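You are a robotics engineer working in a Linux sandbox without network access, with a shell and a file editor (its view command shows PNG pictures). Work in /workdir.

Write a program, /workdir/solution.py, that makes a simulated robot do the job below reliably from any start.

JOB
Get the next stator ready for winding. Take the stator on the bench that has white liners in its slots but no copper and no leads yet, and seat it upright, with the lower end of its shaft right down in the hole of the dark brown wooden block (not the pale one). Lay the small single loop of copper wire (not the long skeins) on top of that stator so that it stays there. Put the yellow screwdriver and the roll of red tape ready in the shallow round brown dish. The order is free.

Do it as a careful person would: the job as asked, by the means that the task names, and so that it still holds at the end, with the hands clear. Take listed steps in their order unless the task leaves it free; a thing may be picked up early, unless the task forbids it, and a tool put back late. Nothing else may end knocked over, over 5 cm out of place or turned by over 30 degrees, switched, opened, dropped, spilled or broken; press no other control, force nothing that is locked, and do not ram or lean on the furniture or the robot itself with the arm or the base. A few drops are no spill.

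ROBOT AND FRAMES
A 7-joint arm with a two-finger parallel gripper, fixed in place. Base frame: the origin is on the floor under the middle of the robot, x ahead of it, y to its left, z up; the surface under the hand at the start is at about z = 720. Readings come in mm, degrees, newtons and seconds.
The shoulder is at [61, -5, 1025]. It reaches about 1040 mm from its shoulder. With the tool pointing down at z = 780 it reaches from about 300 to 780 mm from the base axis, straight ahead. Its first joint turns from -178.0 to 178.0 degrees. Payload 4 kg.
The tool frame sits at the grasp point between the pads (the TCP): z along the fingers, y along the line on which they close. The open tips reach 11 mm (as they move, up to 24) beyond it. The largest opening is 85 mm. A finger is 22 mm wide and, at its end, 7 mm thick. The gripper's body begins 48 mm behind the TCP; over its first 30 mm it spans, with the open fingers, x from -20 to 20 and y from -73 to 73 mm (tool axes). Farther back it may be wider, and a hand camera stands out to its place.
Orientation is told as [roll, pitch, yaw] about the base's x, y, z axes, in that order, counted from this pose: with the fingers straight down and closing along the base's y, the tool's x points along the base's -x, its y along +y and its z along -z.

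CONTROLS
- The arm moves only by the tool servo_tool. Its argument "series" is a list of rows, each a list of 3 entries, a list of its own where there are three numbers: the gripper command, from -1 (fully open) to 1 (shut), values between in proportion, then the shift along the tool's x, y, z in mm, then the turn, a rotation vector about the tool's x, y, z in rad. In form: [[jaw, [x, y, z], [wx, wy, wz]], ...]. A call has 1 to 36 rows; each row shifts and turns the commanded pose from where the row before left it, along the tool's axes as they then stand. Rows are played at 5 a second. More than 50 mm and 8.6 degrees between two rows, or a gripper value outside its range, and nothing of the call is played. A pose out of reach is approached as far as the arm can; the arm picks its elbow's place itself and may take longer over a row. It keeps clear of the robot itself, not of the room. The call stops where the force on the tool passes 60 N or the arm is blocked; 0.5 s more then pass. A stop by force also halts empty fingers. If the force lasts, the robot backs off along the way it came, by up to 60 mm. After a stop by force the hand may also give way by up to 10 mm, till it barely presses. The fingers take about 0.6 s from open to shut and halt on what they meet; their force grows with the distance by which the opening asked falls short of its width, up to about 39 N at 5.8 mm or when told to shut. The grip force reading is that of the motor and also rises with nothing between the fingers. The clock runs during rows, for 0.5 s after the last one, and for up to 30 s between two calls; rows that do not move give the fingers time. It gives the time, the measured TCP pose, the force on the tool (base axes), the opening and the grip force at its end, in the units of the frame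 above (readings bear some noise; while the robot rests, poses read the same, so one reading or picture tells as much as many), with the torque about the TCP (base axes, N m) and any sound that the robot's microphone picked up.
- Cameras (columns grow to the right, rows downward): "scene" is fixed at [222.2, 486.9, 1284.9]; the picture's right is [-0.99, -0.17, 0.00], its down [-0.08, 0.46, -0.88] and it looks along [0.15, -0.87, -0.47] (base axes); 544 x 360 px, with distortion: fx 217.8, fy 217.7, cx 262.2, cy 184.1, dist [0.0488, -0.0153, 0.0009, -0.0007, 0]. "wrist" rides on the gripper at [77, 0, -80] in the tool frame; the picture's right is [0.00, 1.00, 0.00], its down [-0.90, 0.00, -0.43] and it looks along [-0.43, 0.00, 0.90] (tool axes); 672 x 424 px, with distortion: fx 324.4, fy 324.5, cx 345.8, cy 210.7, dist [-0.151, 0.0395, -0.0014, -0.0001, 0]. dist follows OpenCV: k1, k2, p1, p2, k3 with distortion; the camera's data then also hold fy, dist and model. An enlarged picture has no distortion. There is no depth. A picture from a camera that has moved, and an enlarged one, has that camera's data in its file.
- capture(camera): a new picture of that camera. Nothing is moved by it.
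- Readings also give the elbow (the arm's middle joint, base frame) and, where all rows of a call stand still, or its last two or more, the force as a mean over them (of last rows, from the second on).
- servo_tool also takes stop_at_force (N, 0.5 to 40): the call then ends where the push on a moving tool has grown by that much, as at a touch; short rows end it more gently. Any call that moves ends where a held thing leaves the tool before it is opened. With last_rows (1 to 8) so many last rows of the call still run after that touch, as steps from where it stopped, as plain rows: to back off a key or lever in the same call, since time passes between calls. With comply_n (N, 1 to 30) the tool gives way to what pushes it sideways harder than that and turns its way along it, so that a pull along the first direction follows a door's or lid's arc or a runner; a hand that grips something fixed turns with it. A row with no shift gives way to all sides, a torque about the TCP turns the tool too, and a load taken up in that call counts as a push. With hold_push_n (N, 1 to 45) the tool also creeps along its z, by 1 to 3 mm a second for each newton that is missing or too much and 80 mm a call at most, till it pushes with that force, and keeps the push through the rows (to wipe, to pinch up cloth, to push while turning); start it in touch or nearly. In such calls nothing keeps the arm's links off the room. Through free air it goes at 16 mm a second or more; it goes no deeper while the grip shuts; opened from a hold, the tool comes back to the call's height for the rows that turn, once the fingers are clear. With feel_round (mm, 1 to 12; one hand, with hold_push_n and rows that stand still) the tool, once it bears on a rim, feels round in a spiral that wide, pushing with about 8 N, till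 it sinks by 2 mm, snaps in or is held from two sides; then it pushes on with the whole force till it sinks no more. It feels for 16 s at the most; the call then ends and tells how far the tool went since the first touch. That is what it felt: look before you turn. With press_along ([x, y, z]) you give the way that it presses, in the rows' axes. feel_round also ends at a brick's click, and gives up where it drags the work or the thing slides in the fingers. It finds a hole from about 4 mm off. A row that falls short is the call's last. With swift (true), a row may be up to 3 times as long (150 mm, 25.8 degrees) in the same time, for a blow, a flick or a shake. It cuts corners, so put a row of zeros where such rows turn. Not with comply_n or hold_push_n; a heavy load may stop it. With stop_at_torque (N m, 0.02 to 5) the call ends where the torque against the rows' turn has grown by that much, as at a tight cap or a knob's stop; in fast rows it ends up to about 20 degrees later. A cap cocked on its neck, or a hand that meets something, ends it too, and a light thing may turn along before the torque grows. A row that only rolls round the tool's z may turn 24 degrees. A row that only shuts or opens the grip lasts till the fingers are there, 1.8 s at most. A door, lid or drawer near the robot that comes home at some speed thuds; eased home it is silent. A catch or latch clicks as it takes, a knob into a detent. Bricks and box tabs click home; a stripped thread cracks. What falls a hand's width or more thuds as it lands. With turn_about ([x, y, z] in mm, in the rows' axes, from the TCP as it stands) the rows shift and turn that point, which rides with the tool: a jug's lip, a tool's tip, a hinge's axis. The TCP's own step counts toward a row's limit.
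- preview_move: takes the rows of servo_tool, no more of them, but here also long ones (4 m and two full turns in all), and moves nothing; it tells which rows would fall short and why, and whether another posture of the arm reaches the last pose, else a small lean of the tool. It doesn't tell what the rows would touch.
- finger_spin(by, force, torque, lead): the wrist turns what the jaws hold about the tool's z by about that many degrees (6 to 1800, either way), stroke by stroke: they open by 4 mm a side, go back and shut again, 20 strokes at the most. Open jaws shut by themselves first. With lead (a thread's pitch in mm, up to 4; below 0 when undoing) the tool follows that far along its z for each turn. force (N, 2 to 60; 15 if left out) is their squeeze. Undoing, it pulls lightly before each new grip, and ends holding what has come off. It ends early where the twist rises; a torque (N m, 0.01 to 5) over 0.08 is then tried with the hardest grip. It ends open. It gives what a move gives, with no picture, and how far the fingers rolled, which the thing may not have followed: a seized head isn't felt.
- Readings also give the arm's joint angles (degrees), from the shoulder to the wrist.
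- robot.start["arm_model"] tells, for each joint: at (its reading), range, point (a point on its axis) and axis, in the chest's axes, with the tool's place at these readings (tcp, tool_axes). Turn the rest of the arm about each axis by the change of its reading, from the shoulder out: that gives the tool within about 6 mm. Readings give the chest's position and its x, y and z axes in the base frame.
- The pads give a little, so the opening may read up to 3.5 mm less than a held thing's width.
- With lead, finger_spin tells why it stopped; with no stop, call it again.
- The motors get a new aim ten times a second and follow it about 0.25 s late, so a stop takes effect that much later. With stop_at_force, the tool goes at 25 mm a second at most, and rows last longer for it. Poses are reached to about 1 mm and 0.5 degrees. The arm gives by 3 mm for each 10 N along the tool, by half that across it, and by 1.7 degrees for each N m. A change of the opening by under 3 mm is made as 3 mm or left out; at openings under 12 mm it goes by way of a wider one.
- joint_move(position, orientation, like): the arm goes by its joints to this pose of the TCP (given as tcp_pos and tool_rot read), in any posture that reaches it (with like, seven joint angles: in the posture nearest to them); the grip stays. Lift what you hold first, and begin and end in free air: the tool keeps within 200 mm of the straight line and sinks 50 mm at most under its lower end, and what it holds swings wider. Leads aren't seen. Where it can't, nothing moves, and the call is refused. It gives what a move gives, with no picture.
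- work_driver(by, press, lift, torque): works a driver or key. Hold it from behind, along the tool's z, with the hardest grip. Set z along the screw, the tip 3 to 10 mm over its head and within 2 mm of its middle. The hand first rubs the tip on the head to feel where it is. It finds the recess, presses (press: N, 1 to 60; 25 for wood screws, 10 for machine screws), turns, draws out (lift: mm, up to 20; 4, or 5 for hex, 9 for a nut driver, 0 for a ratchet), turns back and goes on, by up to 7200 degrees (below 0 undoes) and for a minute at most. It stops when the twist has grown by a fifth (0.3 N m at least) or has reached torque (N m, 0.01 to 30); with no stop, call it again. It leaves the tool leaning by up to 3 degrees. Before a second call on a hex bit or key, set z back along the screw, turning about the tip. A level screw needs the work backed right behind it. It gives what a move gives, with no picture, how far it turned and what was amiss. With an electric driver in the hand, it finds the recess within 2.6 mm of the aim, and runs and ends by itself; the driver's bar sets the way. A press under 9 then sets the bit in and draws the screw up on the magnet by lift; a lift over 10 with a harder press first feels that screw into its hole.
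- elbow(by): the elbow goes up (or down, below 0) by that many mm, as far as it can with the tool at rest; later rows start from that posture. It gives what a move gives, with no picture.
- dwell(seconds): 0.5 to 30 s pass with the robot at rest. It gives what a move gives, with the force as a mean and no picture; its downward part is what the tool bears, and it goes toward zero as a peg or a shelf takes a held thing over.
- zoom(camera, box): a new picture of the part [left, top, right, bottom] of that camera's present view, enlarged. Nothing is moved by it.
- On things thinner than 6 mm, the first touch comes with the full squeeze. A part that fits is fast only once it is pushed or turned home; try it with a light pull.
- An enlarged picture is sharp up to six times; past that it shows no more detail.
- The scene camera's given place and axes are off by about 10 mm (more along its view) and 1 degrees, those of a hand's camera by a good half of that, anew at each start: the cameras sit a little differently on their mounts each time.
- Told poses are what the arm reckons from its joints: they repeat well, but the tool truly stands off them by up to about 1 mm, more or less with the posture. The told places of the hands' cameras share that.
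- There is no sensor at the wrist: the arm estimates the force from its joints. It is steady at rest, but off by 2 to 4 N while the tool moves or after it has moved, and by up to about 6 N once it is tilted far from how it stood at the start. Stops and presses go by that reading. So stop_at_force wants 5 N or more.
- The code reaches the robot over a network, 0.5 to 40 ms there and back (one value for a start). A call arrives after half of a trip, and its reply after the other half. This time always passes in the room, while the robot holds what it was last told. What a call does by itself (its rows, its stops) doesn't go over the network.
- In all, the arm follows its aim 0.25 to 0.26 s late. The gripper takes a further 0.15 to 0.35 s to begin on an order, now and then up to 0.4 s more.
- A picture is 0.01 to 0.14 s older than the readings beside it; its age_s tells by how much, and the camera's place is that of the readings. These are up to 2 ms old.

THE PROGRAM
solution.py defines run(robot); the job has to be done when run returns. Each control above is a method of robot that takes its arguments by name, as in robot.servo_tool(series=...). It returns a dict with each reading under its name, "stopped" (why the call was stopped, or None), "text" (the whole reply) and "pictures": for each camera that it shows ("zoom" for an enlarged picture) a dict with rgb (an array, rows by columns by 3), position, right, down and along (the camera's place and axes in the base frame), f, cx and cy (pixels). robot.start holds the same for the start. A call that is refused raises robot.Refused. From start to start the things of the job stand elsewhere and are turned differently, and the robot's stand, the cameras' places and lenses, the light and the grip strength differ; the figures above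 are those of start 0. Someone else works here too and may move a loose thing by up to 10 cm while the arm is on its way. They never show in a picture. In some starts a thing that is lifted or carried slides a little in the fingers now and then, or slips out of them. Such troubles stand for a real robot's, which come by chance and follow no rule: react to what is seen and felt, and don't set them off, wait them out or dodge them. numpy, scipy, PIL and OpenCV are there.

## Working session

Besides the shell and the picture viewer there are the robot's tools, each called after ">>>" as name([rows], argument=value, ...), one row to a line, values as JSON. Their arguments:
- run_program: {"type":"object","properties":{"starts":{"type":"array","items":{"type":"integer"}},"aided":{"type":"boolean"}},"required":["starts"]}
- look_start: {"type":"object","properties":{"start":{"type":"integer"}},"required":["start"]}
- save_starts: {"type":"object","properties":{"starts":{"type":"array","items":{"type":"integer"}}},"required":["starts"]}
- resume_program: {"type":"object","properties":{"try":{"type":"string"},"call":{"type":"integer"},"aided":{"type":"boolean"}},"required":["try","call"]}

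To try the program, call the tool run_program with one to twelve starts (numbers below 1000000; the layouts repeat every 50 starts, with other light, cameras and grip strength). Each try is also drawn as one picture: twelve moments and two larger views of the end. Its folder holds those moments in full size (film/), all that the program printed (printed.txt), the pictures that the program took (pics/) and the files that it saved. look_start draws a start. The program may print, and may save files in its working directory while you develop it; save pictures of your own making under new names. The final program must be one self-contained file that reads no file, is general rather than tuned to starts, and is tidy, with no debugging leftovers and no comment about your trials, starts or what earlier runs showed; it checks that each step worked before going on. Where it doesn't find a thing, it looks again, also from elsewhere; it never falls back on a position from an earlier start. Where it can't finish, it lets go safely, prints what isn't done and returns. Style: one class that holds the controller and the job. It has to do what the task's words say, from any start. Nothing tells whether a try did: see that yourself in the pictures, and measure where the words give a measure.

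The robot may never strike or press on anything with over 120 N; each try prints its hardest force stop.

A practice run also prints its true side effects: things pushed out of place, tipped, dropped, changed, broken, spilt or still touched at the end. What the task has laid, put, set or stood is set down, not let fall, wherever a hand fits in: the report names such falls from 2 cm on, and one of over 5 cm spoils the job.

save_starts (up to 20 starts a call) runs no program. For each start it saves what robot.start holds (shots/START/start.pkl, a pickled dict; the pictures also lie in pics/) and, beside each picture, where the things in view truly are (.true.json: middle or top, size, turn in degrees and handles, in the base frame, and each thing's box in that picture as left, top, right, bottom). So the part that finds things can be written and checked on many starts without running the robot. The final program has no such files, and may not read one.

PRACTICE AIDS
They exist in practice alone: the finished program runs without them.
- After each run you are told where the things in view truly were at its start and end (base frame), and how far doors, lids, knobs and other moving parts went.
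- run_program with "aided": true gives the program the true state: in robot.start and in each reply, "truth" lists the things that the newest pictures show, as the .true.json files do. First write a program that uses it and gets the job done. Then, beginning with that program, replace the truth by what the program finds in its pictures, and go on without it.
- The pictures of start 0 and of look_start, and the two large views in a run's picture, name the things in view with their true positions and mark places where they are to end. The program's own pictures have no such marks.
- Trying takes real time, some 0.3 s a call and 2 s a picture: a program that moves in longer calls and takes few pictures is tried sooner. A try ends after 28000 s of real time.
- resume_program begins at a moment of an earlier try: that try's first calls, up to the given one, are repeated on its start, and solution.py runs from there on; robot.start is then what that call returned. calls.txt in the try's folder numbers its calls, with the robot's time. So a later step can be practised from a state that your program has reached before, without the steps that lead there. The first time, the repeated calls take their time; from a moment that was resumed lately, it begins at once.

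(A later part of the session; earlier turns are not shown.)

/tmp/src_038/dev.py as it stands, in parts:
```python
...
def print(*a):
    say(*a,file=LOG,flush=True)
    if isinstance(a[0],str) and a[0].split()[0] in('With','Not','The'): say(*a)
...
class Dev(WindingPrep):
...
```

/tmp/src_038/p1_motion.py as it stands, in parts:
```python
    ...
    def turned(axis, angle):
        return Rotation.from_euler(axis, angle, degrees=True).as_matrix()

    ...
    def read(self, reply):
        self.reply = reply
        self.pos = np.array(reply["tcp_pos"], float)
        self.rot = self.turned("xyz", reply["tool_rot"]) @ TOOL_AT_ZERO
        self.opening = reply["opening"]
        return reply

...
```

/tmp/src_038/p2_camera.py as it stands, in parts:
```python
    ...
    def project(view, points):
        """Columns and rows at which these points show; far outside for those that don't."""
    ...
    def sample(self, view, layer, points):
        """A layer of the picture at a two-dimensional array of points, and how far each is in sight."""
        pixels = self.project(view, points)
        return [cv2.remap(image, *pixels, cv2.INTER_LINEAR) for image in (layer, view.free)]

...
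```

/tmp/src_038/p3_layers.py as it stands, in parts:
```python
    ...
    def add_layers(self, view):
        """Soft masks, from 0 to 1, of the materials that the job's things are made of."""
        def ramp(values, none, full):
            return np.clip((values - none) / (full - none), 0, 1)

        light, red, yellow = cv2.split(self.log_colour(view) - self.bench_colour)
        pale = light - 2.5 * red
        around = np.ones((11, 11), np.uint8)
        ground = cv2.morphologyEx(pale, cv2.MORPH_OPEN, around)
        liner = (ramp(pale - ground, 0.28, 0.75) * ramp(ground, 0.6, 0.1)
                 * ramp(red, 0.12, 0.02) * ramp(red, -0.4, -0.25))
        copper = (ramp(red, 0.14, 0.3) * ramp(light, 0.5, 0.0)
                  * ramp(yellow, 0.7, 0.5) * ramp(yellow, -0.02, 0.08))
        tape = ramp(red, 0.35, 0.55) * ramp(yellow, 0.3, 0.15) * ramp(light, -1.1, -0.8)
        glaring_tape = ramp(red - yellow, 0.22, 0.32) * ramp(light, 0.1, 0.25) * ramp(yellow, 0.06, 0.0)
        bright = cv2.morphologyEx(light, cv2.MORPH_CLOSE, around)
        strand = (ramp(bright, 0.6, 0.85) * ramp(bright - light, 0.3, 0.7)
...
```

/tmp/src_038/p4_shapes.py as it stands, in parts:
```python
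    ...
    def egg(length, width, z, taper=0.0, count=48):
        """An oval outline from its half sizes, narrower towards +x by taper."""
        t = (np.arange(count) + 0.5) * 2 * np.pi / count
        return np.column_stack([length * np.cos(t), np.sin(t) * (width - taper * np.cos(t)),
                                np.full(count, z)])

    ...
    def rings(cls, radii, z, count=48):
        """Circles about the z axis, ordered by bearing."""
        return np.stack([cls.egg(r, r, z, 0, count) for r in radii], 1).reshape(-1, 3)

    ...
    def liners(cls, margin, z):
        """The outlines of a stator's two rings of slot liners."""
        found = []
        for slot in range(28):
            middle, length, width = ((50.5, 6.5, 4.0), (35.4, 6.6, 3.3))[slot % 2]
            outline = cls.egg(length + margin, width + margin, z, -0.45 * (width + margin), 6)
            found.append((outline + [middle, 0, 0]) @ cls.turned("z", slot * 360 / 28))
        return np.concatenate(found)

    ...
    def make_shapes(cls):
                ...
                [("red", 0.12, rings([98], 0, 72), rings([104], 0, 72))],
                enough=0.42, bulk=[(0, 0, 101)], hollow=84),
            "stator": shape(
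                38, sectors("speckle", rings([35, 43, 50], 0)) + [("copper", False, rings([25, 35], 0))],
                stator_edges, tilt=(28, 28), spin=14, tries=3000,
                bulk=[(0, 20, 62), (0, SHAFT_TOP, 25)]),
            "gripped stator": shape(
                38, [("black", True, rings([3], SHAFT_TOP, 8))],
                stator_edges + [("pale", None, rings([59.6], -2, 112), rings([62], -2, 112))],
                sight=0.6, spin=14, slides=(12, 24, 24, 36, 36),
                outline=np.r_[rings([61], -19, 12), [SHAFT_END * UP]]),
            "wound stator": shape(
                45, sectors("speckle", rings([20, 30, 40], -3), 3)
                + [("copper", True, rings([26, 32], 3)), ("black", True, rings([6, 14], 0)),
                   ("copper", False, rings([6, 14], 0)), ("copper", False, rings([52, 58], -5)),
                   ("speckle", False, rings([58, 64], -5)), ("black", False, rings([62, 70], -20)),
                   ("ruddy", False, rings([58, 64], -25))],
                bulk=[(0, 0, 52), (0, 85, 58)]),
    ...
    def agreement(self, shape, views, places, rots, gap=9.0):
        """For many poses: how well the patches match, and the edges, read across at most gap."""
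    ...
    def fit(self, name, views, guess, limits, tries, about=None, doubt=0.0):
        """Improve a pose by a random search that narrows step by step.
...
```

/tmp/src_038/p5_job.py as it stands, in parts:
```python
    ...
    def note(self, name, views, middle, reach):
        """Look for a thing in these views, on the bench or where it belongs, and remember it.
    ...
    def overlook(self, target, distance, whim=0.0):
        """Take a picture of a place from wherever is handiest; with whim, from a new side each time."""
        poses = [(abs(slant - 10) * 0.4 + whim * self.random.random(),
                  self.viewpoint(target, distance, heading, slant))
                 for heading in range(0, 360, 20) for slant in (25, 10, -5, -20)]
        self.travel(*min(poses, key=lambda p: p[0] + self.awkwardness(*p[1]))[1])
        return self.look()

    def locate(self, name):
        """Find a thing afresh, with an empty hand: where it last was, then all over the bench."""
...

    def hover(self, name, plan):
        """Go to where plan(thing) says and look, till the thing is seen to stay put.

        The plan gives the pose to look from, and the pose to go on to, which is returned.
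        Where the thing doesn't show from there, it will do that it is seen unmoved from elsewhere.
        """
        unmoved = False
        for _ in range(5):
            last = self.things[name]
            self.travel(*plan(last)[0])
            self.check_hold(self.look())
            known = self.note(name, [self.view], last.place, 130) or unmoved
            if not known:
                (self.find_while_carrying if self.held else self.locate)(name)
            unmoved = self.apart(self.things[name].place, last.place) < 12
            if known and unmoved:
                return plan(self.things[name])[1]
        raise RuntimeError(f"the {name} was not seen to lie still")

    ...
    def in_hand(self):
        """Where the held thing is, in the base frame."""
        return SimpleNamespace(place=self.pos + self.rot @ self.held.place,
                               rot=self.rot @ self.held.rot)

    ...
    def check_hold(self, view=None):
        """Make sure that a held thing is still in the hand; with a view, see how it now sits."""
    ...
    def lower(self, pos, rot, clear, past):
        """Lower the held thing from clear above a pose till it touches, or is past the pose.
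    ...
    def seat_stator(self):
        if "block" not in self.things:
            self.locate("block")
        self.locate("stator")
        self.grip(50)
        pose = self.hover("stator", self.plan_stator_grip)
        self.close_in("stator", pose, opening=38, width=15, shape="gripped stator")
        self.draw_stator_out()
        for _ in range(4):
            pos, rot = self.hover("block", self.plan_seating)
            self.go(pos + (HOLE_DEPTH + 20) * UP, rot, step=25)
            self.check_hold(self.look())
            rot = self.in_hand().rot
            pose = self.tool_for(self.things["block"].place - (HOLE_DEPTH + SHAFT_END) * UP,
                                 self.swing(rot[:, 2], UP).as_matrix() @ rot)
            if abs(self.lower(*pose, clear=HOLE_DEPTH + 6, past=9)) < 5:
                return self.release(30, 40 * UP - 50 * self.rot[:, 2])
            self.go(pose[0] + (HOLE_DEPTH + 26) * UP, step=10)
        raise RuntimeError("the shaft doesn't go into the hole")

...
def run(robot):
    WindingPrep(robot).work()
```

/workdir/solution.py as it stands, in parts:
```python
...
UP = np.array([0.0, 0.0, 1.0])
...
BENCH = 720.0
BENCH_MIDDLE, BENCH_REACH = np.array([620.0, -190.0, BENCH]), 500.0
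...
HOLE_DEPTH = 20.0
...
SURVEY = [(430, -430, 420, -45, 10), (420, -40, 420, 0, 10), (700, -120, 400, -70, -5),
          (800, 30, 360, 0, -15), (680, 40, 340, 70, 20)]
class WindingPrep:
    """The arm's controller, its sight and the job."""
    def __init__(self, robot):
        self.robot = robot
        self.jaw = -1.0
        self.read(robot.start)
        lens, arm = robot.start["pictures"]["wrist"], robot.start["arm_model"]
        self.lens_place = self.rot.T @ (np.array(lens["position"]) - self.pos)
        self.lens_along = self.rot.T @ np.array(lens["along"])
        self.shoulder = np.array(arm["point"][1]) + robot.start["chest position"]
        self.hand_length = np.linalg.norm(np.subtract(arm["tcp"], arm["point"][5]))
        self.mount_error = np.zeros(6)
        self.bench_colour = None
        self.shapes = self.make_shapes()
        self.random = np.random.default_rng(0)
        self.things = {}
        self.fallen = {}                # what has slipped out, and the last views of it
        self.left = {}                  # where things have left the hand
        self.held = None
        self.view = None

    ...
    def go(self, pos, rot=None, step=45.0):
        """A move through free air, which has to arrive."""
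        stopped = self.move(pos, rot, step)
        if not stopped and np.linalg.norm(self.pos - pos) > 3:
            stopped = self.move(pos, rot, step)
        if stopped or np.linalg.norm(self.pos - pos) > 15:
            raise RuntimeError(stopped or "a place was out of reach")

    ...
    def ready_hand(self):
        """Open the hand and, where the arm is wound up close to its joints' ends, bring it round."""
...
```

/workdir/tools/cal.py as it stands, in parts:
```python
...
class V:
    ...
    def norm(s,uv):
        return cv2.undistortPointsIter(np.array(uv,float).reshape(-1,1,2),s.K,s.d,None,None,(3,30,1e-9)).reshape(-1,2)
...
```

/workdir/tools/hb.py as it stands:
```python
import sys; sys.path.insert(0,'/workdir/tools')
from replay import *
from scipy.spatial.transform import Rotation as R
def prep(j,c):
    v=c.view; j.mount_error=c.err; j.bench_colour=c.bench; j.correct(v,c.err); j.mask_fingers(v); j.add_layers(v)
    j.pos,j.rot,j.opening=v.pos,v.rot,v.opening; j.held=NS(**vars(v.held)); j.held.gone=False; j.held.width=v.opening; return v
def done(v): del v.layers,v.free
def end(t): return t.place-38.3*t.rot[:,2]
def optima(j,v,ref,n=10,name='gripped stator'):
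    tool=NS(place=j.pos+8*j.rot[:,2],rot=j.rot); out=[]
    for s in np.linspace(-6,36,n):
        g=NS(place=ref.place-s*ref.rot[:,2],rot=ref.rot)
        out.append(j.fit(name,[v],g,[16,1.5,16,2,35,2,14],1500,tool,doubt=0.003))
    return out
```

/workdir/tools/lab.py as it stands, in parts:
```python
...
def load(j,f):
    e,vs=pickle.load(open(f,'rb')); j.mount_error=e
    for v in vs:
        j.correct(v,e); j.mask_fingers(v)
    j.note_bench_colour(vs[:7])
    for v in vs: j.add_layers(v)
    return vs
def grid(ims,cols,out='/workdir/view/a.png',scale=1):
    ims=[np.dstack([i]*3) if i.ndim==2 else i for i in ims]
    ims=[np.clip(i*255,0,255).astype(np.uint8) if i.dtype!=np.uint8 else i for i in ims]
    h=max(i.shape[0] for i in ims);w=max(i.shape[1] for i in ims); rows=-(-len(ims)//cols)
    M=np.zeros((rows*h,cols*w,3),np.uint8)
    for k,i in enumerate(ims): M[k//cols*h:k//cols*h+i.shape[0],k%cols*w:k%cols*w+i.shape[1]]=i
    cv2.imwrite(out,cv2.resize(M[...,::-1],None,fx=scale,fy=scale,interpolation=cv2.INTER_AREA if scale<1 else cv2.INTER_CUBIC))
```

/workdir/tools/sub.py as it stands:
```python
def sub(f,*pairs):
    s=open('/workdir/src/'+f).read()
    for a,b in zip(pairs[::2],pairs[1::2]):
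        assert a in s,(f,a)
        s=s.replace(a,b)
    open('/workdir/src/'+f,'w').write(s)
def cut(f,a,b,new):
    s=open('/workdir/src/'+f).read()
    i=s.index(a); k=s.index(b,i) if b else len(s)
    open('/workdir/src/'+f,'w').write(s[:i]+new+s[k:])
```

```bash
cd /workdir && cat > /tmp/t6.py <<'E'
import sys; sys.path.insert(0,'/workdir/tools')
from hb import *
j,ns=job(); C=pickle.load(open('/tmp/held0.pkl','rb'))+pickle.load(open('/tmp/held1.pkl','rb'))
C.sort(key=lambda c:c.e-max([t.edges for t in c.false],default=0)); S=j.shapes['gripped stator']; ims=[]
for c in C[:10]+C[60:62]:
    v=prep(j,c); f=max(c.false,key=lambda t:t.edges)
    def parts(t):
        o=[]
        for e in S.edges:
            p,x=j.agreement(NS(patches=S.patches,edges=[e],sight=0),[v],t.place[None],t.rot[None]); o.append(x[0])
        return ' '.join('%.2f'%x for x in o)
    print(c.run,c.k,'d',j.rot.T@(f.place-c.ref.place),'turn',j.rot.T@np.degrees(R.from_matrix(f.rot@c.ref.rot.T).as_rotvec()),'end %.0f'%np.linalg.norm(end(f)-end(c.ref)),'| true',parts(c.ref),'| false',parts(f))
    if len(ims)<4:
        im=cv2.resize(v.rgb[190:424,190:500],None,fx=2.3,fy=2.3,interpolation=cv2.INTER_CUBIC); im=(255*(im/255.)**0.7).astype(np.uint8)
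        for t,col in((c.ref,(0,255,0)),(f,(255,0,255))):
            for e in S.edges:
                cc,r=j.project(v,(t.place+e[2]@t.rot.T)[None])
                for x,y in zip(cc[0],r[0]): cv2.circle(im,(int((x-190+.5)*2.3),int((y-190+.5)*2.3)),1,col,-1)
        ims.append(im)
    done(v)
grid(ims,2)
E
python /tmp/t6.py
```

```text
038_start129 101 d [-9.5  3.3 34.3] turn [ 4.7 10.5 -5.9] end 41 | true 0.23 0.86 0.13 | false 0.12 0.84 0.14
025_start67 17 d [-7.  2. 10.] turn [-1.9  1.  -0.8] end 13 | true 0.22 0.83 0.20 | false 0.17 0.82 0.19
032_start87 21 d [-4.7  1.5  5.4] turn [-0.6  1.2 -0.9] end 8 | true 0.30 0.81 0.16 | false 0.17 0.81 0.19
033_start107 22 d [-3.9  0.6  7.4] turn [-2.4  0.9  0.8] end 9 | true 0.27 0.76 0.20 | false 0.17 0.75 0.18
037_start127 21 d [-8.1  1.9 13.8] turn [-3.2  1.6  0.3] end 17 | true 0.26 0.82 0.19 | false 0.17 0.81 0.16
035_start117 21 d [-6.3  2.1 16.8] turn [-1.1  4.2 -1.3] end 20 | true 0.27 0.78 0.20 | false 0.09 0.76 0.19
035_start112 42 d [-5.3  2.   8.5] turn [-1.8  1.   0.1] end 11 | true 0.27 0.75 0.18 | false 0.14 0.73 0.17
035_start116 21 d [-5.   1.5  6.1] turn [-0.3  0.2 -1. ] end 8 | true 0.28 0.83 0.19 | false 0.19 0.82 0.19
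037_start125 17 d [-6.   1.9  8.3] turn [-2.2  1.  -0.2] end 11 | true 0.31 0.83 0.18 | false 0.18 0.83 0.19
036_start118 17 d [-6.5  2.1  9.2] turn [-2.3  1.5  0.1] end 12 | true 0.35 0.81 0.13 | false 0.20 0.80 0.15
038_start129 99 d [-4.9  0.4  8.7] turn [-1.8  0.6  1. ] end 10 | true 0.24 0.85 0.40 | false 0.12 0.82 0.33
036_start120 17 d [-3.8  1.3  5. ] turn [ 0.5  0.9 -0.5] end 7 | true 0.47 0.65 0.20 | false 0.22 0.64 0.19
```

View /workdir/view/a.png

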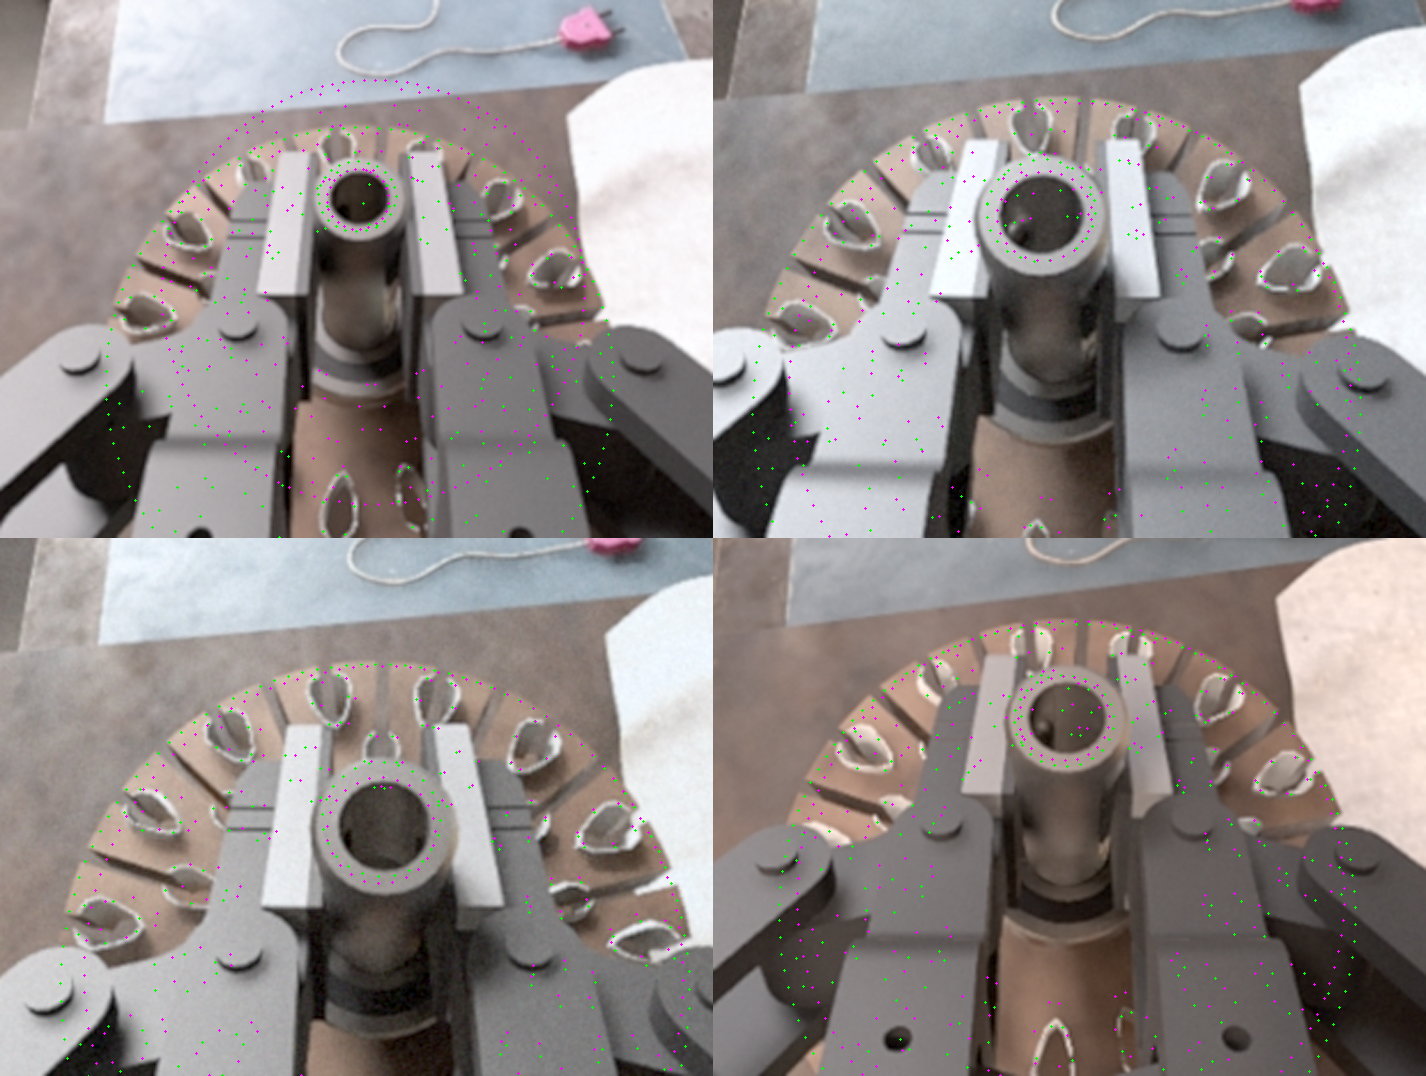

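```bash
cd /workdir && cat > /tmp/t7.py <<'E'
import sys; sys.path.insert(0,'/workdir/tools')
from hb import *
j,ns=job(); C=pickle.load(open('/tmp/held0.pkl','rb'))+pickle.load(open('/tmp/held1.pkl','rb'))
x,y=np.meshgrid(np.arange(22,66,0.1),np.arange(-12,12,0.1)); G=np.dstack([x,y,0*x]); acc=np.zeros((2,4)+x.shape)
for c in C[::2]:
    v=prep(j,c); L=v.layers['pale']; T=cv2.morphologyEx(L,cv2.MORPH_TOPHAT,cv2.getStructuringElement(cv2.MORPH_ELLIPSE,(7,7)))
    for s in range(28):
        P=c.ref.place+G@j.turned('z',s*360/28).T@c.ref.rot.T
        a,f=j.sample(v,L,P); b,_=j.sample(v,T,P); acc[s%2]+=[a*f,b*f,f,f]
    done(v)
ims=[]
for k in (0,1):
    for m in (0,1):
        a=acc[k,m]/np.maximum(acc[k,2],1); a=(a-a.min())/(a.max()-a.min()); im=np.dstack([a*255]*3).astype(np.uint8)
        for mg,col in((0,(0,255,0)),(2.2,(255,0,0))):
            for p in j.liners(mg,0)[:6] if k==0 else j.liners(mg,0)[6:12]@j.turned('z',-360/28): cv2.circle(im,(int((p[0]-22)*10),int((p[1]+12)*10)),3,col,-1)
        ims.append(im)
grid(ims,2,scale=1.3)
E
python /tmp/t7.py
```

```text
(no output)
```

View /workdir/view/a.png

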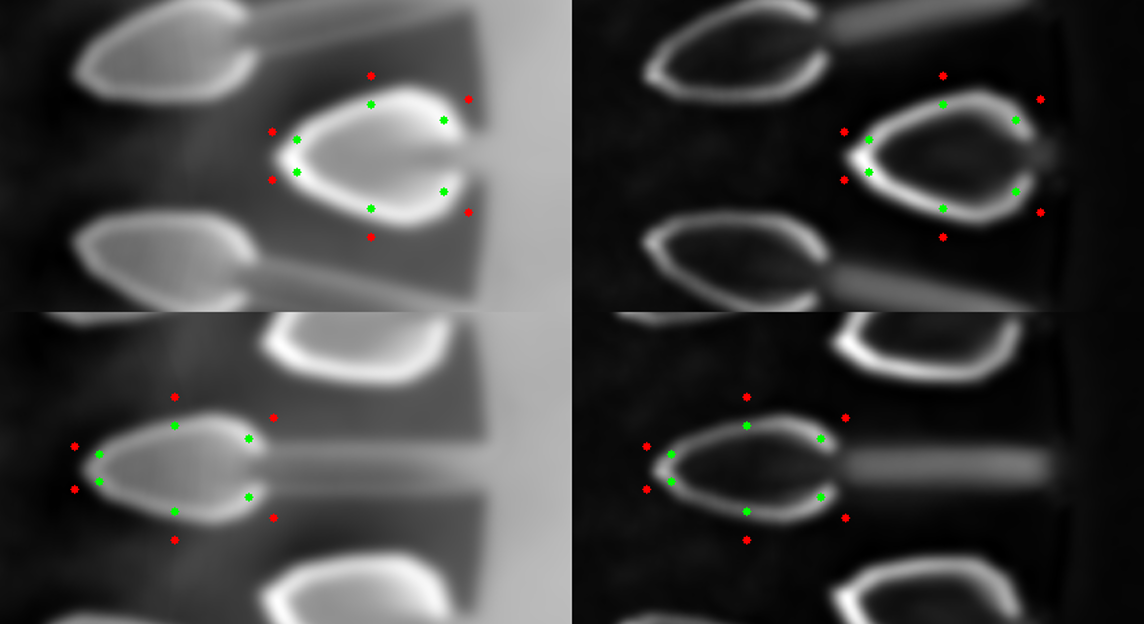

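```bash
cd /workdir && cat > /tmp/t8.py <<'E'
import sys; sys.path.insert(0,'/workdir/tools')
from hb import *
j,ns=job(); C=pickle.load(open('/tmp/held0.pkl','rb'))+pickle.load(open('/tmp/held1.pkl','rb'))
C.sort(key=lambda c:c.e-max([t.edges for t in c.false],default=0)); S=j.shapes['gripped stator']; E0=list(S.edges)
def liners(margin,z,n):
    found=[]
    for slot in range(28):
        middle,length,width=((50.5,6.5,4.0),(35.4,6.6,3.3))[slot%2]
        found.append((j.egg(length+margin,width+margin,z,-0.45*(width+margin),n)+[middle,0,0])@j.turned('z',slot*360/28))
    return np.concatenate(found)
VAR={'A':E0,
 'B':E0+[('ridge',0.25,liners(0.35,0,10),liners(2.2,-1,10))],
 'C':[('pale',0.4,liners(0.3,0,12),liners(2.2,-1,12))]+E0[1:],
 'D':[('pale',0.4,liners(0.3,0,8),liners(2.2,-1,8)),('ridge',0.2,liners(0.35,0,6),liners(2.2,-1,6))]+E0[1:2],
 'E':[('pale',0.4,liners(0.3,0,8),liners(2.2,-1,8)),('ridge',0.2,liners(0.35,0,6),liners(2.2,-1,6))]+E0[1:],
 'F':[('pale',0.25,liners(0.3,0,12),liners(2.0,-1,12))]+E0[1:],
}
for name in sys.argv[1]:
    S.edges=VAR[name]; res=[]; t0=time.time()
    for c in C[:12]+C[40::40]:
        v=prep(j,c); v.layers['ridge']=cv2.morphologyEx(v.layers['pale'],cv2.MORPH_TOPHAT,cv2.getStructuringElement(cv2.MORPH_ELLIPSE,(7,7)))
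        ref=j.fit('gripped stator',[v],c.ref,[2,2,2,2,2,2,3],500); O=optima(j,v,ref,8)
        F=[t.edges for t in O if np.linalg.norm(end(t)-end(ref))>4]
        res.append((ref.edges,max(F,default=0),8-len(F),np.linalg.norm(end(ref)-end(c.ref)))); done(v)
    res=np.array(res); print(name,'%.0fs'%(time.time()-t0),'true',' '.join('%.2f'%x for x in res[:,0]),'\n   margin ',' '.join('%.2f'%x for x in res[:,0]-res[:,1]),'\n   found',res[:,2].astype(int),'shift',res[:,3],flush=True)
E
python /tmp/t8.py ABC > /tmp/h0.txt & python /tmp/t8.py DEF > /tmp/h1.txt; wait; cat /tmp/h0.txt /tmp/h1.txt
```

```text
A 41s true 0.23 0.26 0.28 0.27 0.26 0.25 0.24 0.27 0.30 0.29 0.28 0.35 0.41 0.47 0.54 0.47 
   margin  0.00 0.02 0.03 0.03 0.04 0.03 0.03 0.05 0.04 0.04 0.03 0.04 0.07 0.10 0.14 0.13 
   found [3 3 4 4 3 5 4 5 3 4 5 4 4 5 5 4] shift [1.2 0.1 0.1 0.8 0.1 0.4 0.1 0.4 0.3 0.3 0.5 0.1 0.8 0.2 0.  0.1]
B 79s true 0.19 0.22 0.25 0.21 0.22 0.19 0.19 0.21 0.27 0.26 0.22 0.23 0.31 0.30 0.43 0.55 
   margin  0.04 0.08 0.08 0.06 0.07 0.06 0.07 0.07 0.10 0.10 0.07 0.08 0.08 0.09 0.18 0.19 
   found [4 4 5 5 5 5 5 5 5 5 5 5 5 5 6 5] shift [0.2 0.3 0.2 0.8 0.5 0.5 0.5 0.5 0.4 0.2 0.7 0.2 0.2 0.4 0.4 0.4]
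C 64s true 0.19 0.24 0.27 0.24 0.23 0.21 0.21 0.24 0.28 0.27 0.25 0.29 0.37 0.40 0.59 0.54 
   margin  0.02 0.06 0.09 0.05 0.04 0.05 0.04 0.05 0.06 0.07 0.06 0.07 0.11 0.11 0.19 0.17 
   found [3 3 5 5 5 4 3 5 3 5 5 4 5 5 6 5] shift [0.3 0.2 0.4 0.3 0.4 0.3 0.3 0.5 0.3 0.3 0.5 0.2 0.3 0.3 0.1 0.4]
D 57s true 0.23 0.27 0.31 0.25 0.25 0.22 0.21 0.26 0.34 0.33 0.25 0.22 0.31 0.29 0.53 0.68 
   margin  0.08 0.08 0.10 0.07 0.07 0.06 0.06 0.06 0.13 0.10 0.09 0.04 0.11 0.07 0.29 0.20 
   found [5 4 4 5 5 5 5 5 4 5 4 5 4 5 5 5] shift [0.3 0.4 0.3 1.4 0.8 0.9 0.7 0.8 0.6 0.5 0.7 0.5 0.4 0.4 0.8 0.1]
E 75s true 0.20 0.25 0.28 0.23 0.23 0.21 0.20 0.24 0.31 0.29 0.24 0.26 0.35 0.35 0.51 0.57 
   margin  0.04 0.08 0.08 0.06 0.06 0.05 0.06 0.05 0.11 0.07 0.07 0.08 0.09 0.07 0.20 0.18 
   found [4 5 4 5 5 5 4 4 4 5 5 5 5 5 6 5] shift [0.2 0.1 0.4 0.5 0.3 0.7 0.5 0.6 0.4 0.4 0.3 0.1 0.6 0.2 0.8 0.5]
F 64s true 0.20 0.25 0.29 0.24 0.25 0.22 0.22 0.25 0.30 0.29 0.25 0.30 0.38 0.40 0.61 0.57 
   margin  0.02 0.06 0.10 0.05 0.04 0.04 0.04 0.08 0.07 0.07 0.05 0.07 0.12 0.07 0.20 0.19 
   found [4 3 4 5 3 4 4 5 4 5 4 5 5 5 6 5] shift [0.8 0.3 0.4 0.5 0.8 0.4 0.3 0.6 0.2 0.3 0.7 0.2 0.4 0.3 0.2 0.4]
```

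```bash
cd /workdir && python - <<'E'
import sys; sys.path.insert(0,'/workdir/tools')
from sub import *
import subprocess
print(subprocess.run("grep -n -E 'def liners|\"pale\": pale|gripped stator\": shape|seen = max|def note\\(|def locate|def seat_stator' src/p*.py",shell=True,capture_output=True,text=True).stdout)
E
cat tools/sub.py; grep -h "HOLD screwdriver\|HOLD tape\|HOLD loop" runs/03[0-7]*/log.txt | awk '{n=$2; e=$NF; sub("e","",e); print n,e}' | sort -k1,1 -k2,2g | awk '{if(c[$1]++<4) printf "%s %s; ", $1,$2}'
```

```text
src/p3_layers.py:41:            "pale": pale,
src/p4_shapes.py:26:    def liners(cls, margin, z):
src/p4_shapes.py:109:            "gripped stator": shape(
src/p5_job.py:31:    def note(self, name, views, middle, reach):
src/p5_job.py:60:    def locate(self, name):
src/p5_job.py:140:            seen = max(found, key=lambda thing: thing.edges)
src/p5_job.py:319:    def seat_stator(self):

def sub(f,*pairs):
    s=open('/workdir/src/'+f).read()
    for a,b in zip(pairs[::2],pairs[1::2]):
        assert a in s,(f,a)
        s=s.replace(a,b)
    open('/workdir/src/'+f,'w').write(s)
def cut(f,a,b,new):
    s=open('/workdir/src/'+f).read()
    i=s.index(a); k=s.index(b,i) if b else len(s)
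    open('/workdir/src/'+f,'w').write(s[:i]+new+s[k:])
loop 0.26; loop 0.28; loop 0.29; loop 0.35; screwdriver 0.34; screwdriver 0.36; screwdriver 0.37; screwdriver 0.37; tape 0.52; tape 0.54; tape 0.61; tape 0.68; 
```

```bash
cd /workdir && python - <<'E'
import sys; sys.path.insert(0,'/workdir/tools')
from sub import *
sub('p3_layers.py','''            "pale": pale,
''','''            "pale": pale,
            "thin": cv2.morphologyEx(pale, cv2.MORPH_TOPHAT, cv2.getStructuringElement(cv2.MORPH_ELLIPSE, (7, 7))),
''')
s=open('src/p3_layers.py').read()
s=s.replace('''            "thin": cv2.morphologyEx(pale, cv2.MORPH_TOPHAT, cv2.getStructuringElement(cv2.MORPH_ELLIPSE, (7, 7))),
''','''            "line": cv2.morphologyEx(pale, cv2.MORPH_TOPHAT, close_by),
''').replace('''        around = np.ones((11, 11), np.uint8)
''','''        around, close_by = np.ones((11, 11), np.uint8), cv2.getStructuringElement(cv2.MORPH_ELLIPSE, (7, 7))
''')
open('src/p3_layers.py','w').write(s)
sub('p4_shapes.py','def liners(cls, margin, z):','def liners(cls, margin, z, count=6):','-0.45 * (width + margin), 6)','-0.45 * (width + margin), count)',
'''                stator_edges + [("pale", None, rings([59.6], -2, 112), rings([62], -2, 112))],
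                sight=0.6, spin=14,''','''                stator_edges + [("line", 0.25, cls.liners(0.35, 0, 10), cls.liners(2.2, -1, 10)),
                                ("pale", None, rings([59.6], -2, 112), rings([62], -2, 112))],
                sight=0.4, spin=14,''')
sub('p5_job.py','''            seen = max(found, key=lambda thing: thing.edges)
''','''            seen = max(found, key=lambda thing: thing.edges - 0.0015 * np.linalg.norm(thing.place - was.place))
''')
E
cat src/inject.py | head -50
cat > /tmp/t9.py <<'E'
import sys; sys.path.insert(0,'/workdir/tools')
from hb import *
j,ns=job(); C=pickle.load(open('/tmp/held0.pkl','rb'))+pickle.load(open('/tmp/held1.pkl','rb'))
C.sort(key=lambda c:c.e-max([t.edges for t in c.false],default=0)); S=j.shapes['gripped stator']; S.sight=float(sys.argv[1])
slid=[c for c in C[12:] if -(c.view.rot.T@(c.ref.place-c.view.pos))@(c.view.rot.T@c.ref.rot[:,2])>58]
for c in C[:12]+C[40::40]+slid[:5]:
    v=prep(j,c); ref=j.fit('gripped stator',[v],c.ref,[2,2,2,2,2,2,3],500); o=[]
    for sl,pv in ((0,0),(14,0),(27,0),(0,14),(10,-8)):
        T=R.from_rotvec(pv*j.rot[:,1],degrees=True).as_matrix(); pl=j.pos+T@(ref.place+sl*ref.rot[:,2]-j.pos)
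        j.held.place=j.rot.T@(pl-j.pos); j.held.rot=j.rot.T@T@ref.rot
        try: j.check_hold(v); o.append('%4.1f'%np.linalg.norm(end(j.in_hand())-end(ref)))
        except RuntimeError: o.append('lost')
    F=[t.edges for t in optima(j,v,ref,6) if np.linalg.norm(end(t)-end(ref))>8]
    print(c.run,c.k,'%.2f false %.2f'%(ref.edges,max(F,default=0)),*o,flush=True); done(v)
E
timeout 560 python /tmp/t9.py 0.4 > /tmp/h0.txt & timeout 560 python /tmp/t9.py 0.52 > /tmp/h1.txt; wait; paste /tmp/h0.txt <(cut -d' ' -f3- /tmp/h1.txt)
```

```text
import os
SC={106:('loop',1,0.8),108:('loop',1,0.1),109:('loop',1,0.3),110:('loop',1,0.65),111:('screwdriver',1,0.65),112:('tape',1,0.55),
    113:('screwdriver',1,0.25),114:('screwdriver',1,0.75),115:('tape',1,0.62),116:('stator',1,0.3),117:('stator',1,0.75),118:('stator',2,0.3)}
def _go(s,pos,rot=None,step=45.0):
    sc=SC.get(int(os.getcwd().rsplit('start',1)[1]))
    if sc and s.held and s.held.name==sc[0] and s.apart(pos,s.pos)>80:
        s.n_long=getattr(s,'n_long',0)+1
        if s.n_long==sc[1]:
            P=s.line((s.pos,s.rot),(pos,s.rot if rot is None else rot),5,1); WindingPrep.go(s,*P[int(sc[2]*(len(P)-1))],step)
            w=s.opening; s.grip(w+25); s.grip(w-8); s.held.gone=True; raise RuntimeError('INJECTED drop')
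    WindingPrep.go(s,pos,rot,step)
Dev.go=_go
038_start129 101 0.28 false 0.18  0.0  0.6  0.5  0.0  0.5	0.22 false 0.17  0.0  0.7  0.6  0.1  0.5
025_start67 17 0.33 false 0.22  0.0  0.4  0.4  0.2  0.5	0.26 false 0.17  0.0  0.2  0.2  0.1  0.2
032_start87 21 0.35 false 0.22  0.0  0.6  0.6  0.0  0.6	0.29 false 0.18  0.0  0.7  0.7  0.3  0.8
033_start107 22 0.32 false 0.21  0.0  0.5  0.6  0.1  0.6	0.24 false 0.16  0.0  0.6  0.6  0.1  0.6
037_start127 21 0.33 false 0.21  0.0  0.8  0.6  0.2  0.8	0.25 false 0.17  0.0  0.9  0.9  0.1  1.0
035_start117 21 0.28 false 0.20  0.0  0.3  0.4  0.2  0.5	0.22 false 0.16  0.0  0.6  0.7  0.2  0.5
035_start112 42 0.29 false 0.17  0.0  0.5  0.7  0.2  0.6	0.22 false 0.14  0.0  0.7  0.7  0.2  0.1
035_start116 21 0.32 false 0.22  0.0  0.5  0.5  0.1  0.4	0.25 false 0.16  0.0  0.5  0.6  0.1  0.6
037_start125 17 0.37 false 0.23  0.0  0.3  0.3  0.1  0.2	0.32 false 0.20  0.0  0.4  0.5  0.1  0.5
036_start118 17 0.36 false 0.22  0.0  0.8  0.8  0.1  0.9	0.30 false 0.19  0.0  0.8  0.7  0.2  0.6
033_start107 20 0.32 false 0.21  0.0  0.7  0.7  0.2  0.6	0.25 false 0.17  0.0  1.0  1.1  0.2  0.9
033_start107 21 0.35 false 0.21  0.0  0.4  0.2  0.2  0.4	0.27 false 0.19  0.0  0.8  0.8  0.1  0.7
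032_start87 20 0.42 false 0.28  0.0  0.5  0.5  0.1  0.5	0.35 false 0.23  0.0  0.6  0.6  0.1  0.5
033_start89 18 0.42 false 0.27  0.0  0.3  0.3  0.4  0.0	0.35 false 0.23  0.0  0.3  0.4  0.1  0.3
```

```bash
cd /workdir && python - <<'E'
import sys; sys.path.insert(0,'/workdir/tools')
from sub import *
cut('p5_job.py','    def locate(self, name):','    def hover(self','''    def locate(self, name):
        """Find a thing afresh, with an empty hand: where it last was, then all over the bench.

        What doesn't show at the first look may have fallen.
        """
        self.ready_hand()
        if name in self.things:
            last = self.things[name].place
            for distance, whim in ((270, 0), (400, 80), (270, 80)):
                if self.note(name, [self.overlook(last, distance, whim)], last, distance * 0.55):
                    return self.things[name]
                self.fallen.setdefault(name, [])
        if self.missed.count(name) < 4:
            views = [self.overlook(np.array([x, y, BENCH]), distance, 80) for x, y, distance, _, _ in SURVEY]
            for some in [views] + [[view] for view in views]:
                if self.note(name, some, BENCH_MIDDLE, BENCH_REACH):
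                    last = self.things[name].place
                    if self.note(name, [self.overlook(last, 270, 80)], last, 130):
                        return self.things[name]
                self.fallen.setdefault(name, [])
        self.things.pop(name, None)
        self.missed.append(name)
        raise RuntimeError(f"the {name} is not to be found")

''')
sub('p5_job.py','''        for _ in range(4):
            pos, rot = self.hover("block", self.plan_seating)''','''        for _ in range(5):
            pos, rot = self.hover("block", self.plan_seating)''',
'''            if abs(self.lower(*pose, clear=HOLE_DEPTH + 6, past=9)) < 5:
''','''            steady = np.linalg.norm(pose[0] - pos) < 6
            if steady and abs(self.lower(*pose, clear=HOLE_DEPTH + 6, past=9)) < 5:
''','''            self.go(pose[0] + (HOLE_DEPTH + 26) * UP, step=10)
''','''            self.go(np.r_[self.pos[:2], max(pos[2], pose[0][2]) + HOLE_DEPTH + 26], step=10)
''','''            seen = max(found, key=lambda thing: thing.edges - 0.0015 * np.linalg.norm(thing.place - was.place))
''','''            seen = max(found, key=lambda new: new.edges - 0.0015 * np.linalg.norm(new.place - was.place))
''')
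import glob
for f in glob.glob('src/p*.py'):
    s=open(f).read()
    if '# where things have left the hand' in s:
        s=s.replace('''# where things have left the hand
''','''# where things have left the hand
        self.missed = []                # what was sought all over the bench in vain
''').replace("# what has slipped out, and the last views of it","# what may have fallen, and the last views of it"); open(f,'w').write(s)
sub('p3_layers.py','''        around, close_by = np.ones((11, 11), np.uint8), cv2.getStructuringElement(cv2.MORPH_ELLIPSE, (7, 7))
''','''        around = np.ones((11, 11), np.uint8)
        close_by = cv2.getStructuringElement(cv2.MORPH_ELLIPSE, (7, 7))
''')
E
cat > src/inject2.py <<'E'

import os
OFF={150:(14,-12),151:(-16,10)}
def _lower(s,pos,rot,clear,past):
    off=OFF.get(int(os.getcwd().rsplit('start',1)[1]))
    if off and s.held.name=='stator' and not getattr(s,'did',0):
        s.did=1; print('With INJECTED: set beside the hole'); s.go(pos+[*off,40],rot); WindingPrep.lower(s,pos+[*off,20],rot,8,6); s.held.place=s.held.place-20*s.held.rot[:,2]; return 0.0
    return _l(s,pos,rot,clear,past)
_l=Dev.lower; Dev.lower=_lower
E
tools/build.sh dev && cat src/inject2.py >> solution.py && python -c "import ast;ast.parse(open('solution.py').read())" && diff /tmp/solution_038.py <(cat src/p[0-9]*.py) | head -120
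```

```text
1171 solution.py
52c52
<         self.fallen = {}                # what has slipped out, and the last views of it
---
>         self.fallen = {}                # what may have fallen, and the last views of it
53a54
>         self.missed = []                # what was sought all over the bench in vain
351a353
>         close_by = cv2.getStructuringElement(cv2.MORPH_ELLIPSE, (7, 7))
365a368
>             "line": cv2.morphologyEx(pale, cv2.MORPH_TOPHAT, close_by),
410c413
<     def liners(cls, margin, z):
---
>     def liners(cls, margin, z, count=6):
415c418
<             outline = cls.egg(length + margin, width + margin, z, -0.45 * (width + margin), 6)
---
>             outline = cls.egg(length + margin, width + margin, z, -0.45 * (width + margin), count)
495,496c498,500
<                 stator_edges + [("pale", None, rings([59.6], -2, 112), rings([62], -2, 112))],
<                 sight=0.6, spin=14, slides=(12, 24, 24, 36, 36),
---
>                 stator_edges + [("line", 0.25, cls.liners(0.35, 0, 10), cls.liners(2.2, -1, 10)),
>                                 ("pale", None, rings([59.6], -2, 112), rings([62], -2, 112))],
>                 sight=0.4, spin=14, slides=(12, 24, 24, 36, 36),
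688c692,695
<         """Find a thing afresh, with an empty hand: where it last was, then all over the bench."""
---
>         """Find a thing afresh, with an empty hand: where it last was, then all over the bench.
> 
>         What doesn't show at the first look may have fallen.
>         """
695,700c702,710
<         views = [self.overlook(np.array([x, y, BENCH]), distance, 80) for x, y, distance, _, _ in SURVEY]
<         for some in [views] + [[view] for view in views]:
<             if self.note(name, some, BENCH_MIDDLE, BENCH_REACH):
<                 last = self.things[name].place
<                 if self.note(name, [self.overlook(last, 270, 80)], last, 130):
<                     return self.things[name]
---
>                 self.fallen.setdefault(name, [])
>         if self.missed.count(name) < 4:
>             views = [self.overlook(np.array([x, y, BENCH]), distance, 80) for x, y, distance, _, _ in SURVEY]
>             for some in [views] + [[view] for view in views]:
>                 if self.note(name, some, BENCH_MIDDLE, BENCH_REACH):
>                     last = self.things[name].place
>                     if self.note(name, [self.overlook(last, 270, 80)], last, 130):
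>                         return self.things[name]
>                 self.fallen.setdefault(name, [])
701a712
>         self.missed.append(name)
767c778
<             seen = max(found, key=lambda thing: thing.edges)
---
>             seen = max(found, key=lambda new: new.edges - 0.0015 * np.linalg.norm(new.place - was.place))
954c965
<         for _ in range(4):
---
>         for _ in range(5):
961c972,973
<             if abs(self.lower(*pose, clear=HOLE_DEPTH + 6, past=9)) < 5:
---
>             steady = np.linalg.norm(pose[0] - pos) < 6
>             if steady and abs(self.lower(*pose, clear=HOLE_DEPTH + 6, past=9)) < 5:
963c975
<             self.go(pose[0] + (HOLE_DEPTH + 26) * UP, step=10)
---
>             self.go(np.r_[self.pos[:2], max(pos[2], pose[0][2]) + HOLE_DEPTH + 26], step=10)
```

>>> run_program(starts=[150,151,129], aided=true)

```text
start 150: the program ran to its end; ended at 362 s after 157 calls; force stops 0; side effects: none; picture: runs/041_start150/film.png
truly, at the start (base frame, mm): taped screwdriver middle [706.0, -168.0, 729.0], turned 21.0 degrees; ceiling fan cover middle [399.0, -105.0, 740.0], turned 8.0 degrees; insulating tape middle [373.0, -572.0, 729.0], turned 67.0 degrees; lined stator middle [909.0, 34.0, 776.0], turned -81.0 degrees; dark varnishing stand bore top [430.0, 80.0, 744.0], turned -90.0 degrees; small copper coil middle [714.0, -33.0, 723.0]; dark varnishing stand middle [430.0, 80.0, 742.0], turned -90.0 degrees
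truly, at the end (base frame, mm): taped screwdriver middle [429.0, -108.0, 751.0], turned 30.0 degrees; ceiling fan cover middle [399.0, -105.0, 740.0], turned 8.0 degrees; insulating tape middle [410.0, -60.0, 736.0], turned 69.0 degrees; lined stator middle [430.0, 80.0, 802.0], turned 39.0 degrees; small copper coil middle [435.0, 82.0, 791.0]; stator bearing middle [430.0, 80.0, 799.0], turned to 0.1 degrees (shut 0.0, open 360.0); dark varnishing stand middle [430.0, 80.0, 742.0], turned -90.0 degrees; tool drawer middle [410.0, -101.0, 586.0], slid to 0.0 (shut 0.0, open 320.0); woven sack middle [757.0, -93.0, 721.0], its own corners [[540.0, 196.0, 721.0], [558.0, -380.0, 722.0], [982.0, -398.0, 721.0], [995.0, 216.0, 721.0]], 100% lying open; flowered oilcloth middle [762.0, -107.0, 720.0], its own corners [[550.0, 185.0, 720.0], [566.0, -407.0, 720.0], [978.0, -413.0, 720.0], [985.0, 194.0, 720.0]], 100% lying open
truly, parts that move: pliers handle turns from 0 (shut) to 32 (open) degrees: -0 at the start, -0 to -0 on the way, 0 at the end; stator bearing turns from 0 (shut) to 360 (open) degrees: 0 at the start, 0 to 0.1 on the way, 0.1 at the end; tool drawer slides from 0 (shut) to 320 (open) mm: 0 at the start, 0 to 0 on the way, 0 at the end
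With INJECTED: set beside the hole
The job is done.

start 151: the program ran to its end; ended at 367 s after 148 calls; force stops 0; side effects: none; picture: runs/041_start151/film.png
truly, at the start (base frame, mm): taped screwdriver middle [706.0, -168.0, 729.0], turned 21.0 degrees; ceiling fan cover middle [307.0, -127.0, 740.0], turned 30.0 degrees; insulating tape middle [357.0, -460.0, 729.0], turned 96.0 degrees; lined stator middle [909.0, 33.0, 776.0], turned -81.0 degrees; dark varnishing stand bore top [430.0, 80.0, 744.0], turned -90.0 degrees; small copper coil middle [714.0, -34.0, 723.0]; dark varnishing stand middle [430.0, 80.0, 742.0], turned -90.0 degrees
truly, at the end (base frame, mm): taped screwdriver middle [282.0, -118.0, 751.0], turned -167.0 degrees; ceiling fan cover middle [307.0, -127.0, 740.0], turned 30.0 degrees; insulating tape middle [294.0, -166.0, 733.0], turned 99.0 degrees; lined stator middle [430.0, 80.0, 802.0], turned -168.0 degrees; small copper coil middle [432.0, 80.0, 794.0]; stator bearing middle [430.0, 80.0, 799.0], turned to 0.5 degrees (shut 0.0, open 360.0); dark varnishing stand middle [430.0, 80.0, 742.0], turned -90.0 degrees; tool drawer middle [410.0, -101.0, 586.0], slid to 0.0 (shut 0.0, open 320.0); woven sack middle [757.0, -93.0, 721.0], its own corners [[538.0, 196.0, 721.0], [558.0, -380.0, 722.0], [982.0, -398.0, 721.0], [995.0, 216.0, 721.0]], 100% lying open; stator lead middle [831.0, -36.0, 810.0]; flowered oilcloth middle [761.0, -107.0, 720.0], its own corners [[549.0, 185.0, 720.0], [566.0, -407.0, 720.0], [978.0, -413.0, 720.0], [985.0, 194.0, 720.0]], 100% lying open; stator lead middle [837.0, -31.0, 808.0]
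truly, parts that move: pliers handle turns from 0 (shut) to 32 (open) degrees: -0 at the start, -0 to -0 on the way, 0 at the end; stator bearing turns from 0 (shut) to 360 (open) degrees: 0 at the start, 0 to 0.5 on the way, 0.5 at the end; tool drawer slides from 0 (shut) to 320 (open) mm: 0 at the start, 0 to 0 on the way, 0 at the end
With INJECTED: set beside the hole
The job is done.

start 129: the program ran to its end; ended at 312 s after 156 calls; force stops 0; side effects: none; picture: runs/041_start129/film.png
truly, at the start (base frame, mm): taped screwdriver middle [706.0, -168.0, 729.0], turned 21.0 degrees; ceiling fan cover middle [394.0, -218.0, 740.0], turned 171.0 degrees; insulating tape middle [397.0, -482.0, 729.0], turned -57.0 degrees; lined stator middle [909.0, 34.0, 776.0], turned -81.0 degrees; dark varnishing stand bore top [430.0, 80.0, 744.0], turned -90.0 degrees; small copper coil middle [714.0, -33.0, 723.0]; pliers handle middle [756.0, -221.0, 730.0], turned to -0.0 degrees (shut 0.0, open 32.0); pliers middle [775.0, -236.0, 730.0], turned 38.0 degrees; flowered oilcloth middle [761.0, -107.0, 720.0], its own corners [[549.0, 186.0, 720.0], [566.0, -407.0, 720.0], [978.0, -413.0, 720.0], [985.0, 195.0, 720.0]], 100% lying open; dark varnishing stand middle [430.0, 80.0, 742.0], turned -90.0 degrees; woven sack middle [757.0, -93.0, 721.0], its own corners [[537.0, 196.0, 721.0], [558.0, -381.0, 722.0], [982.0, -398.0, 721.0], [995.0, 216.0, 721.0]], 100% lying open; stator lead middle [827.0, -63.0, 825.0]
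truly, at the end (base frame, mm): taped screwdriver middle [421.0, -229.0, 752.0], turned -60.0 degrees; ceiling fan cover middle [394.0, -218.0, 740.0], turned 171.0 degrees; insulating tape middle [376.0, -258.0, 733.0], turned -49.0 degrees; lined stator middle [431.0, 79.0, 802.0], turned 39.0 degrees; small copper coil middle [434.0, 82.0, 791.0]; stator bearing middle [431.0, 79.0, 799.0], turned to 0.4 degrees (shut 0.0, open 360.0); dark varnishing stand middle [430.0, 80.0, 742.0], turned -90.0 degrees; tool drawer middle [410.0, -101.0, 586.0], slid to 0.0 (shut 0.0, open 320.0); woven sack middle [757.0, -93.0, 721.0], its own corners [[540.0, 196.0, 721.0], [558.0, -380.0, 722.0], [982.0, -397.0, 721.0], [995.0, 214.0, 721.0]], 100% lying open; stator lead middle [827.0, -63.0, 825.0]; stator lead middle [831.0, -35.0, 810.0]; stator lead middle [837.0, -31.0, 808.0]; flowered oilcloth middle [761.0, -107.0, 720.0], its own corners [[550.0, 185.0, 720.0], [566.0, -407.0, 720.0], [978.0, -412.0, 720.0], [985.0, 192.0, 720.0]], 100% lying open
truly, parts that move: pliers handle turns from 0 (shut) to 32 (open) degrees: -0 at the start, -0 to -0 on the way, 0 at the end; stator bearing turns from 0 (shut) to 360 (open) degrees: 0 at the start, 0 to 0.4 on the way, 0.4 at the end; tape drawer slides from 0 (shut) to 320 (open) mm: 0 at the start, 0 to 0 on the way, 0 at the end; tool drawer slides from 0 (shut) to 320 (open) mm: 0 at the start, 0 to 0 on the way, 0 at the end
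With the tape: the fingers missed the tape.
With the screwdriver: stopped in row 11: the held thing left the tool; the commanded pose is now the measured one.
The job is done.
```

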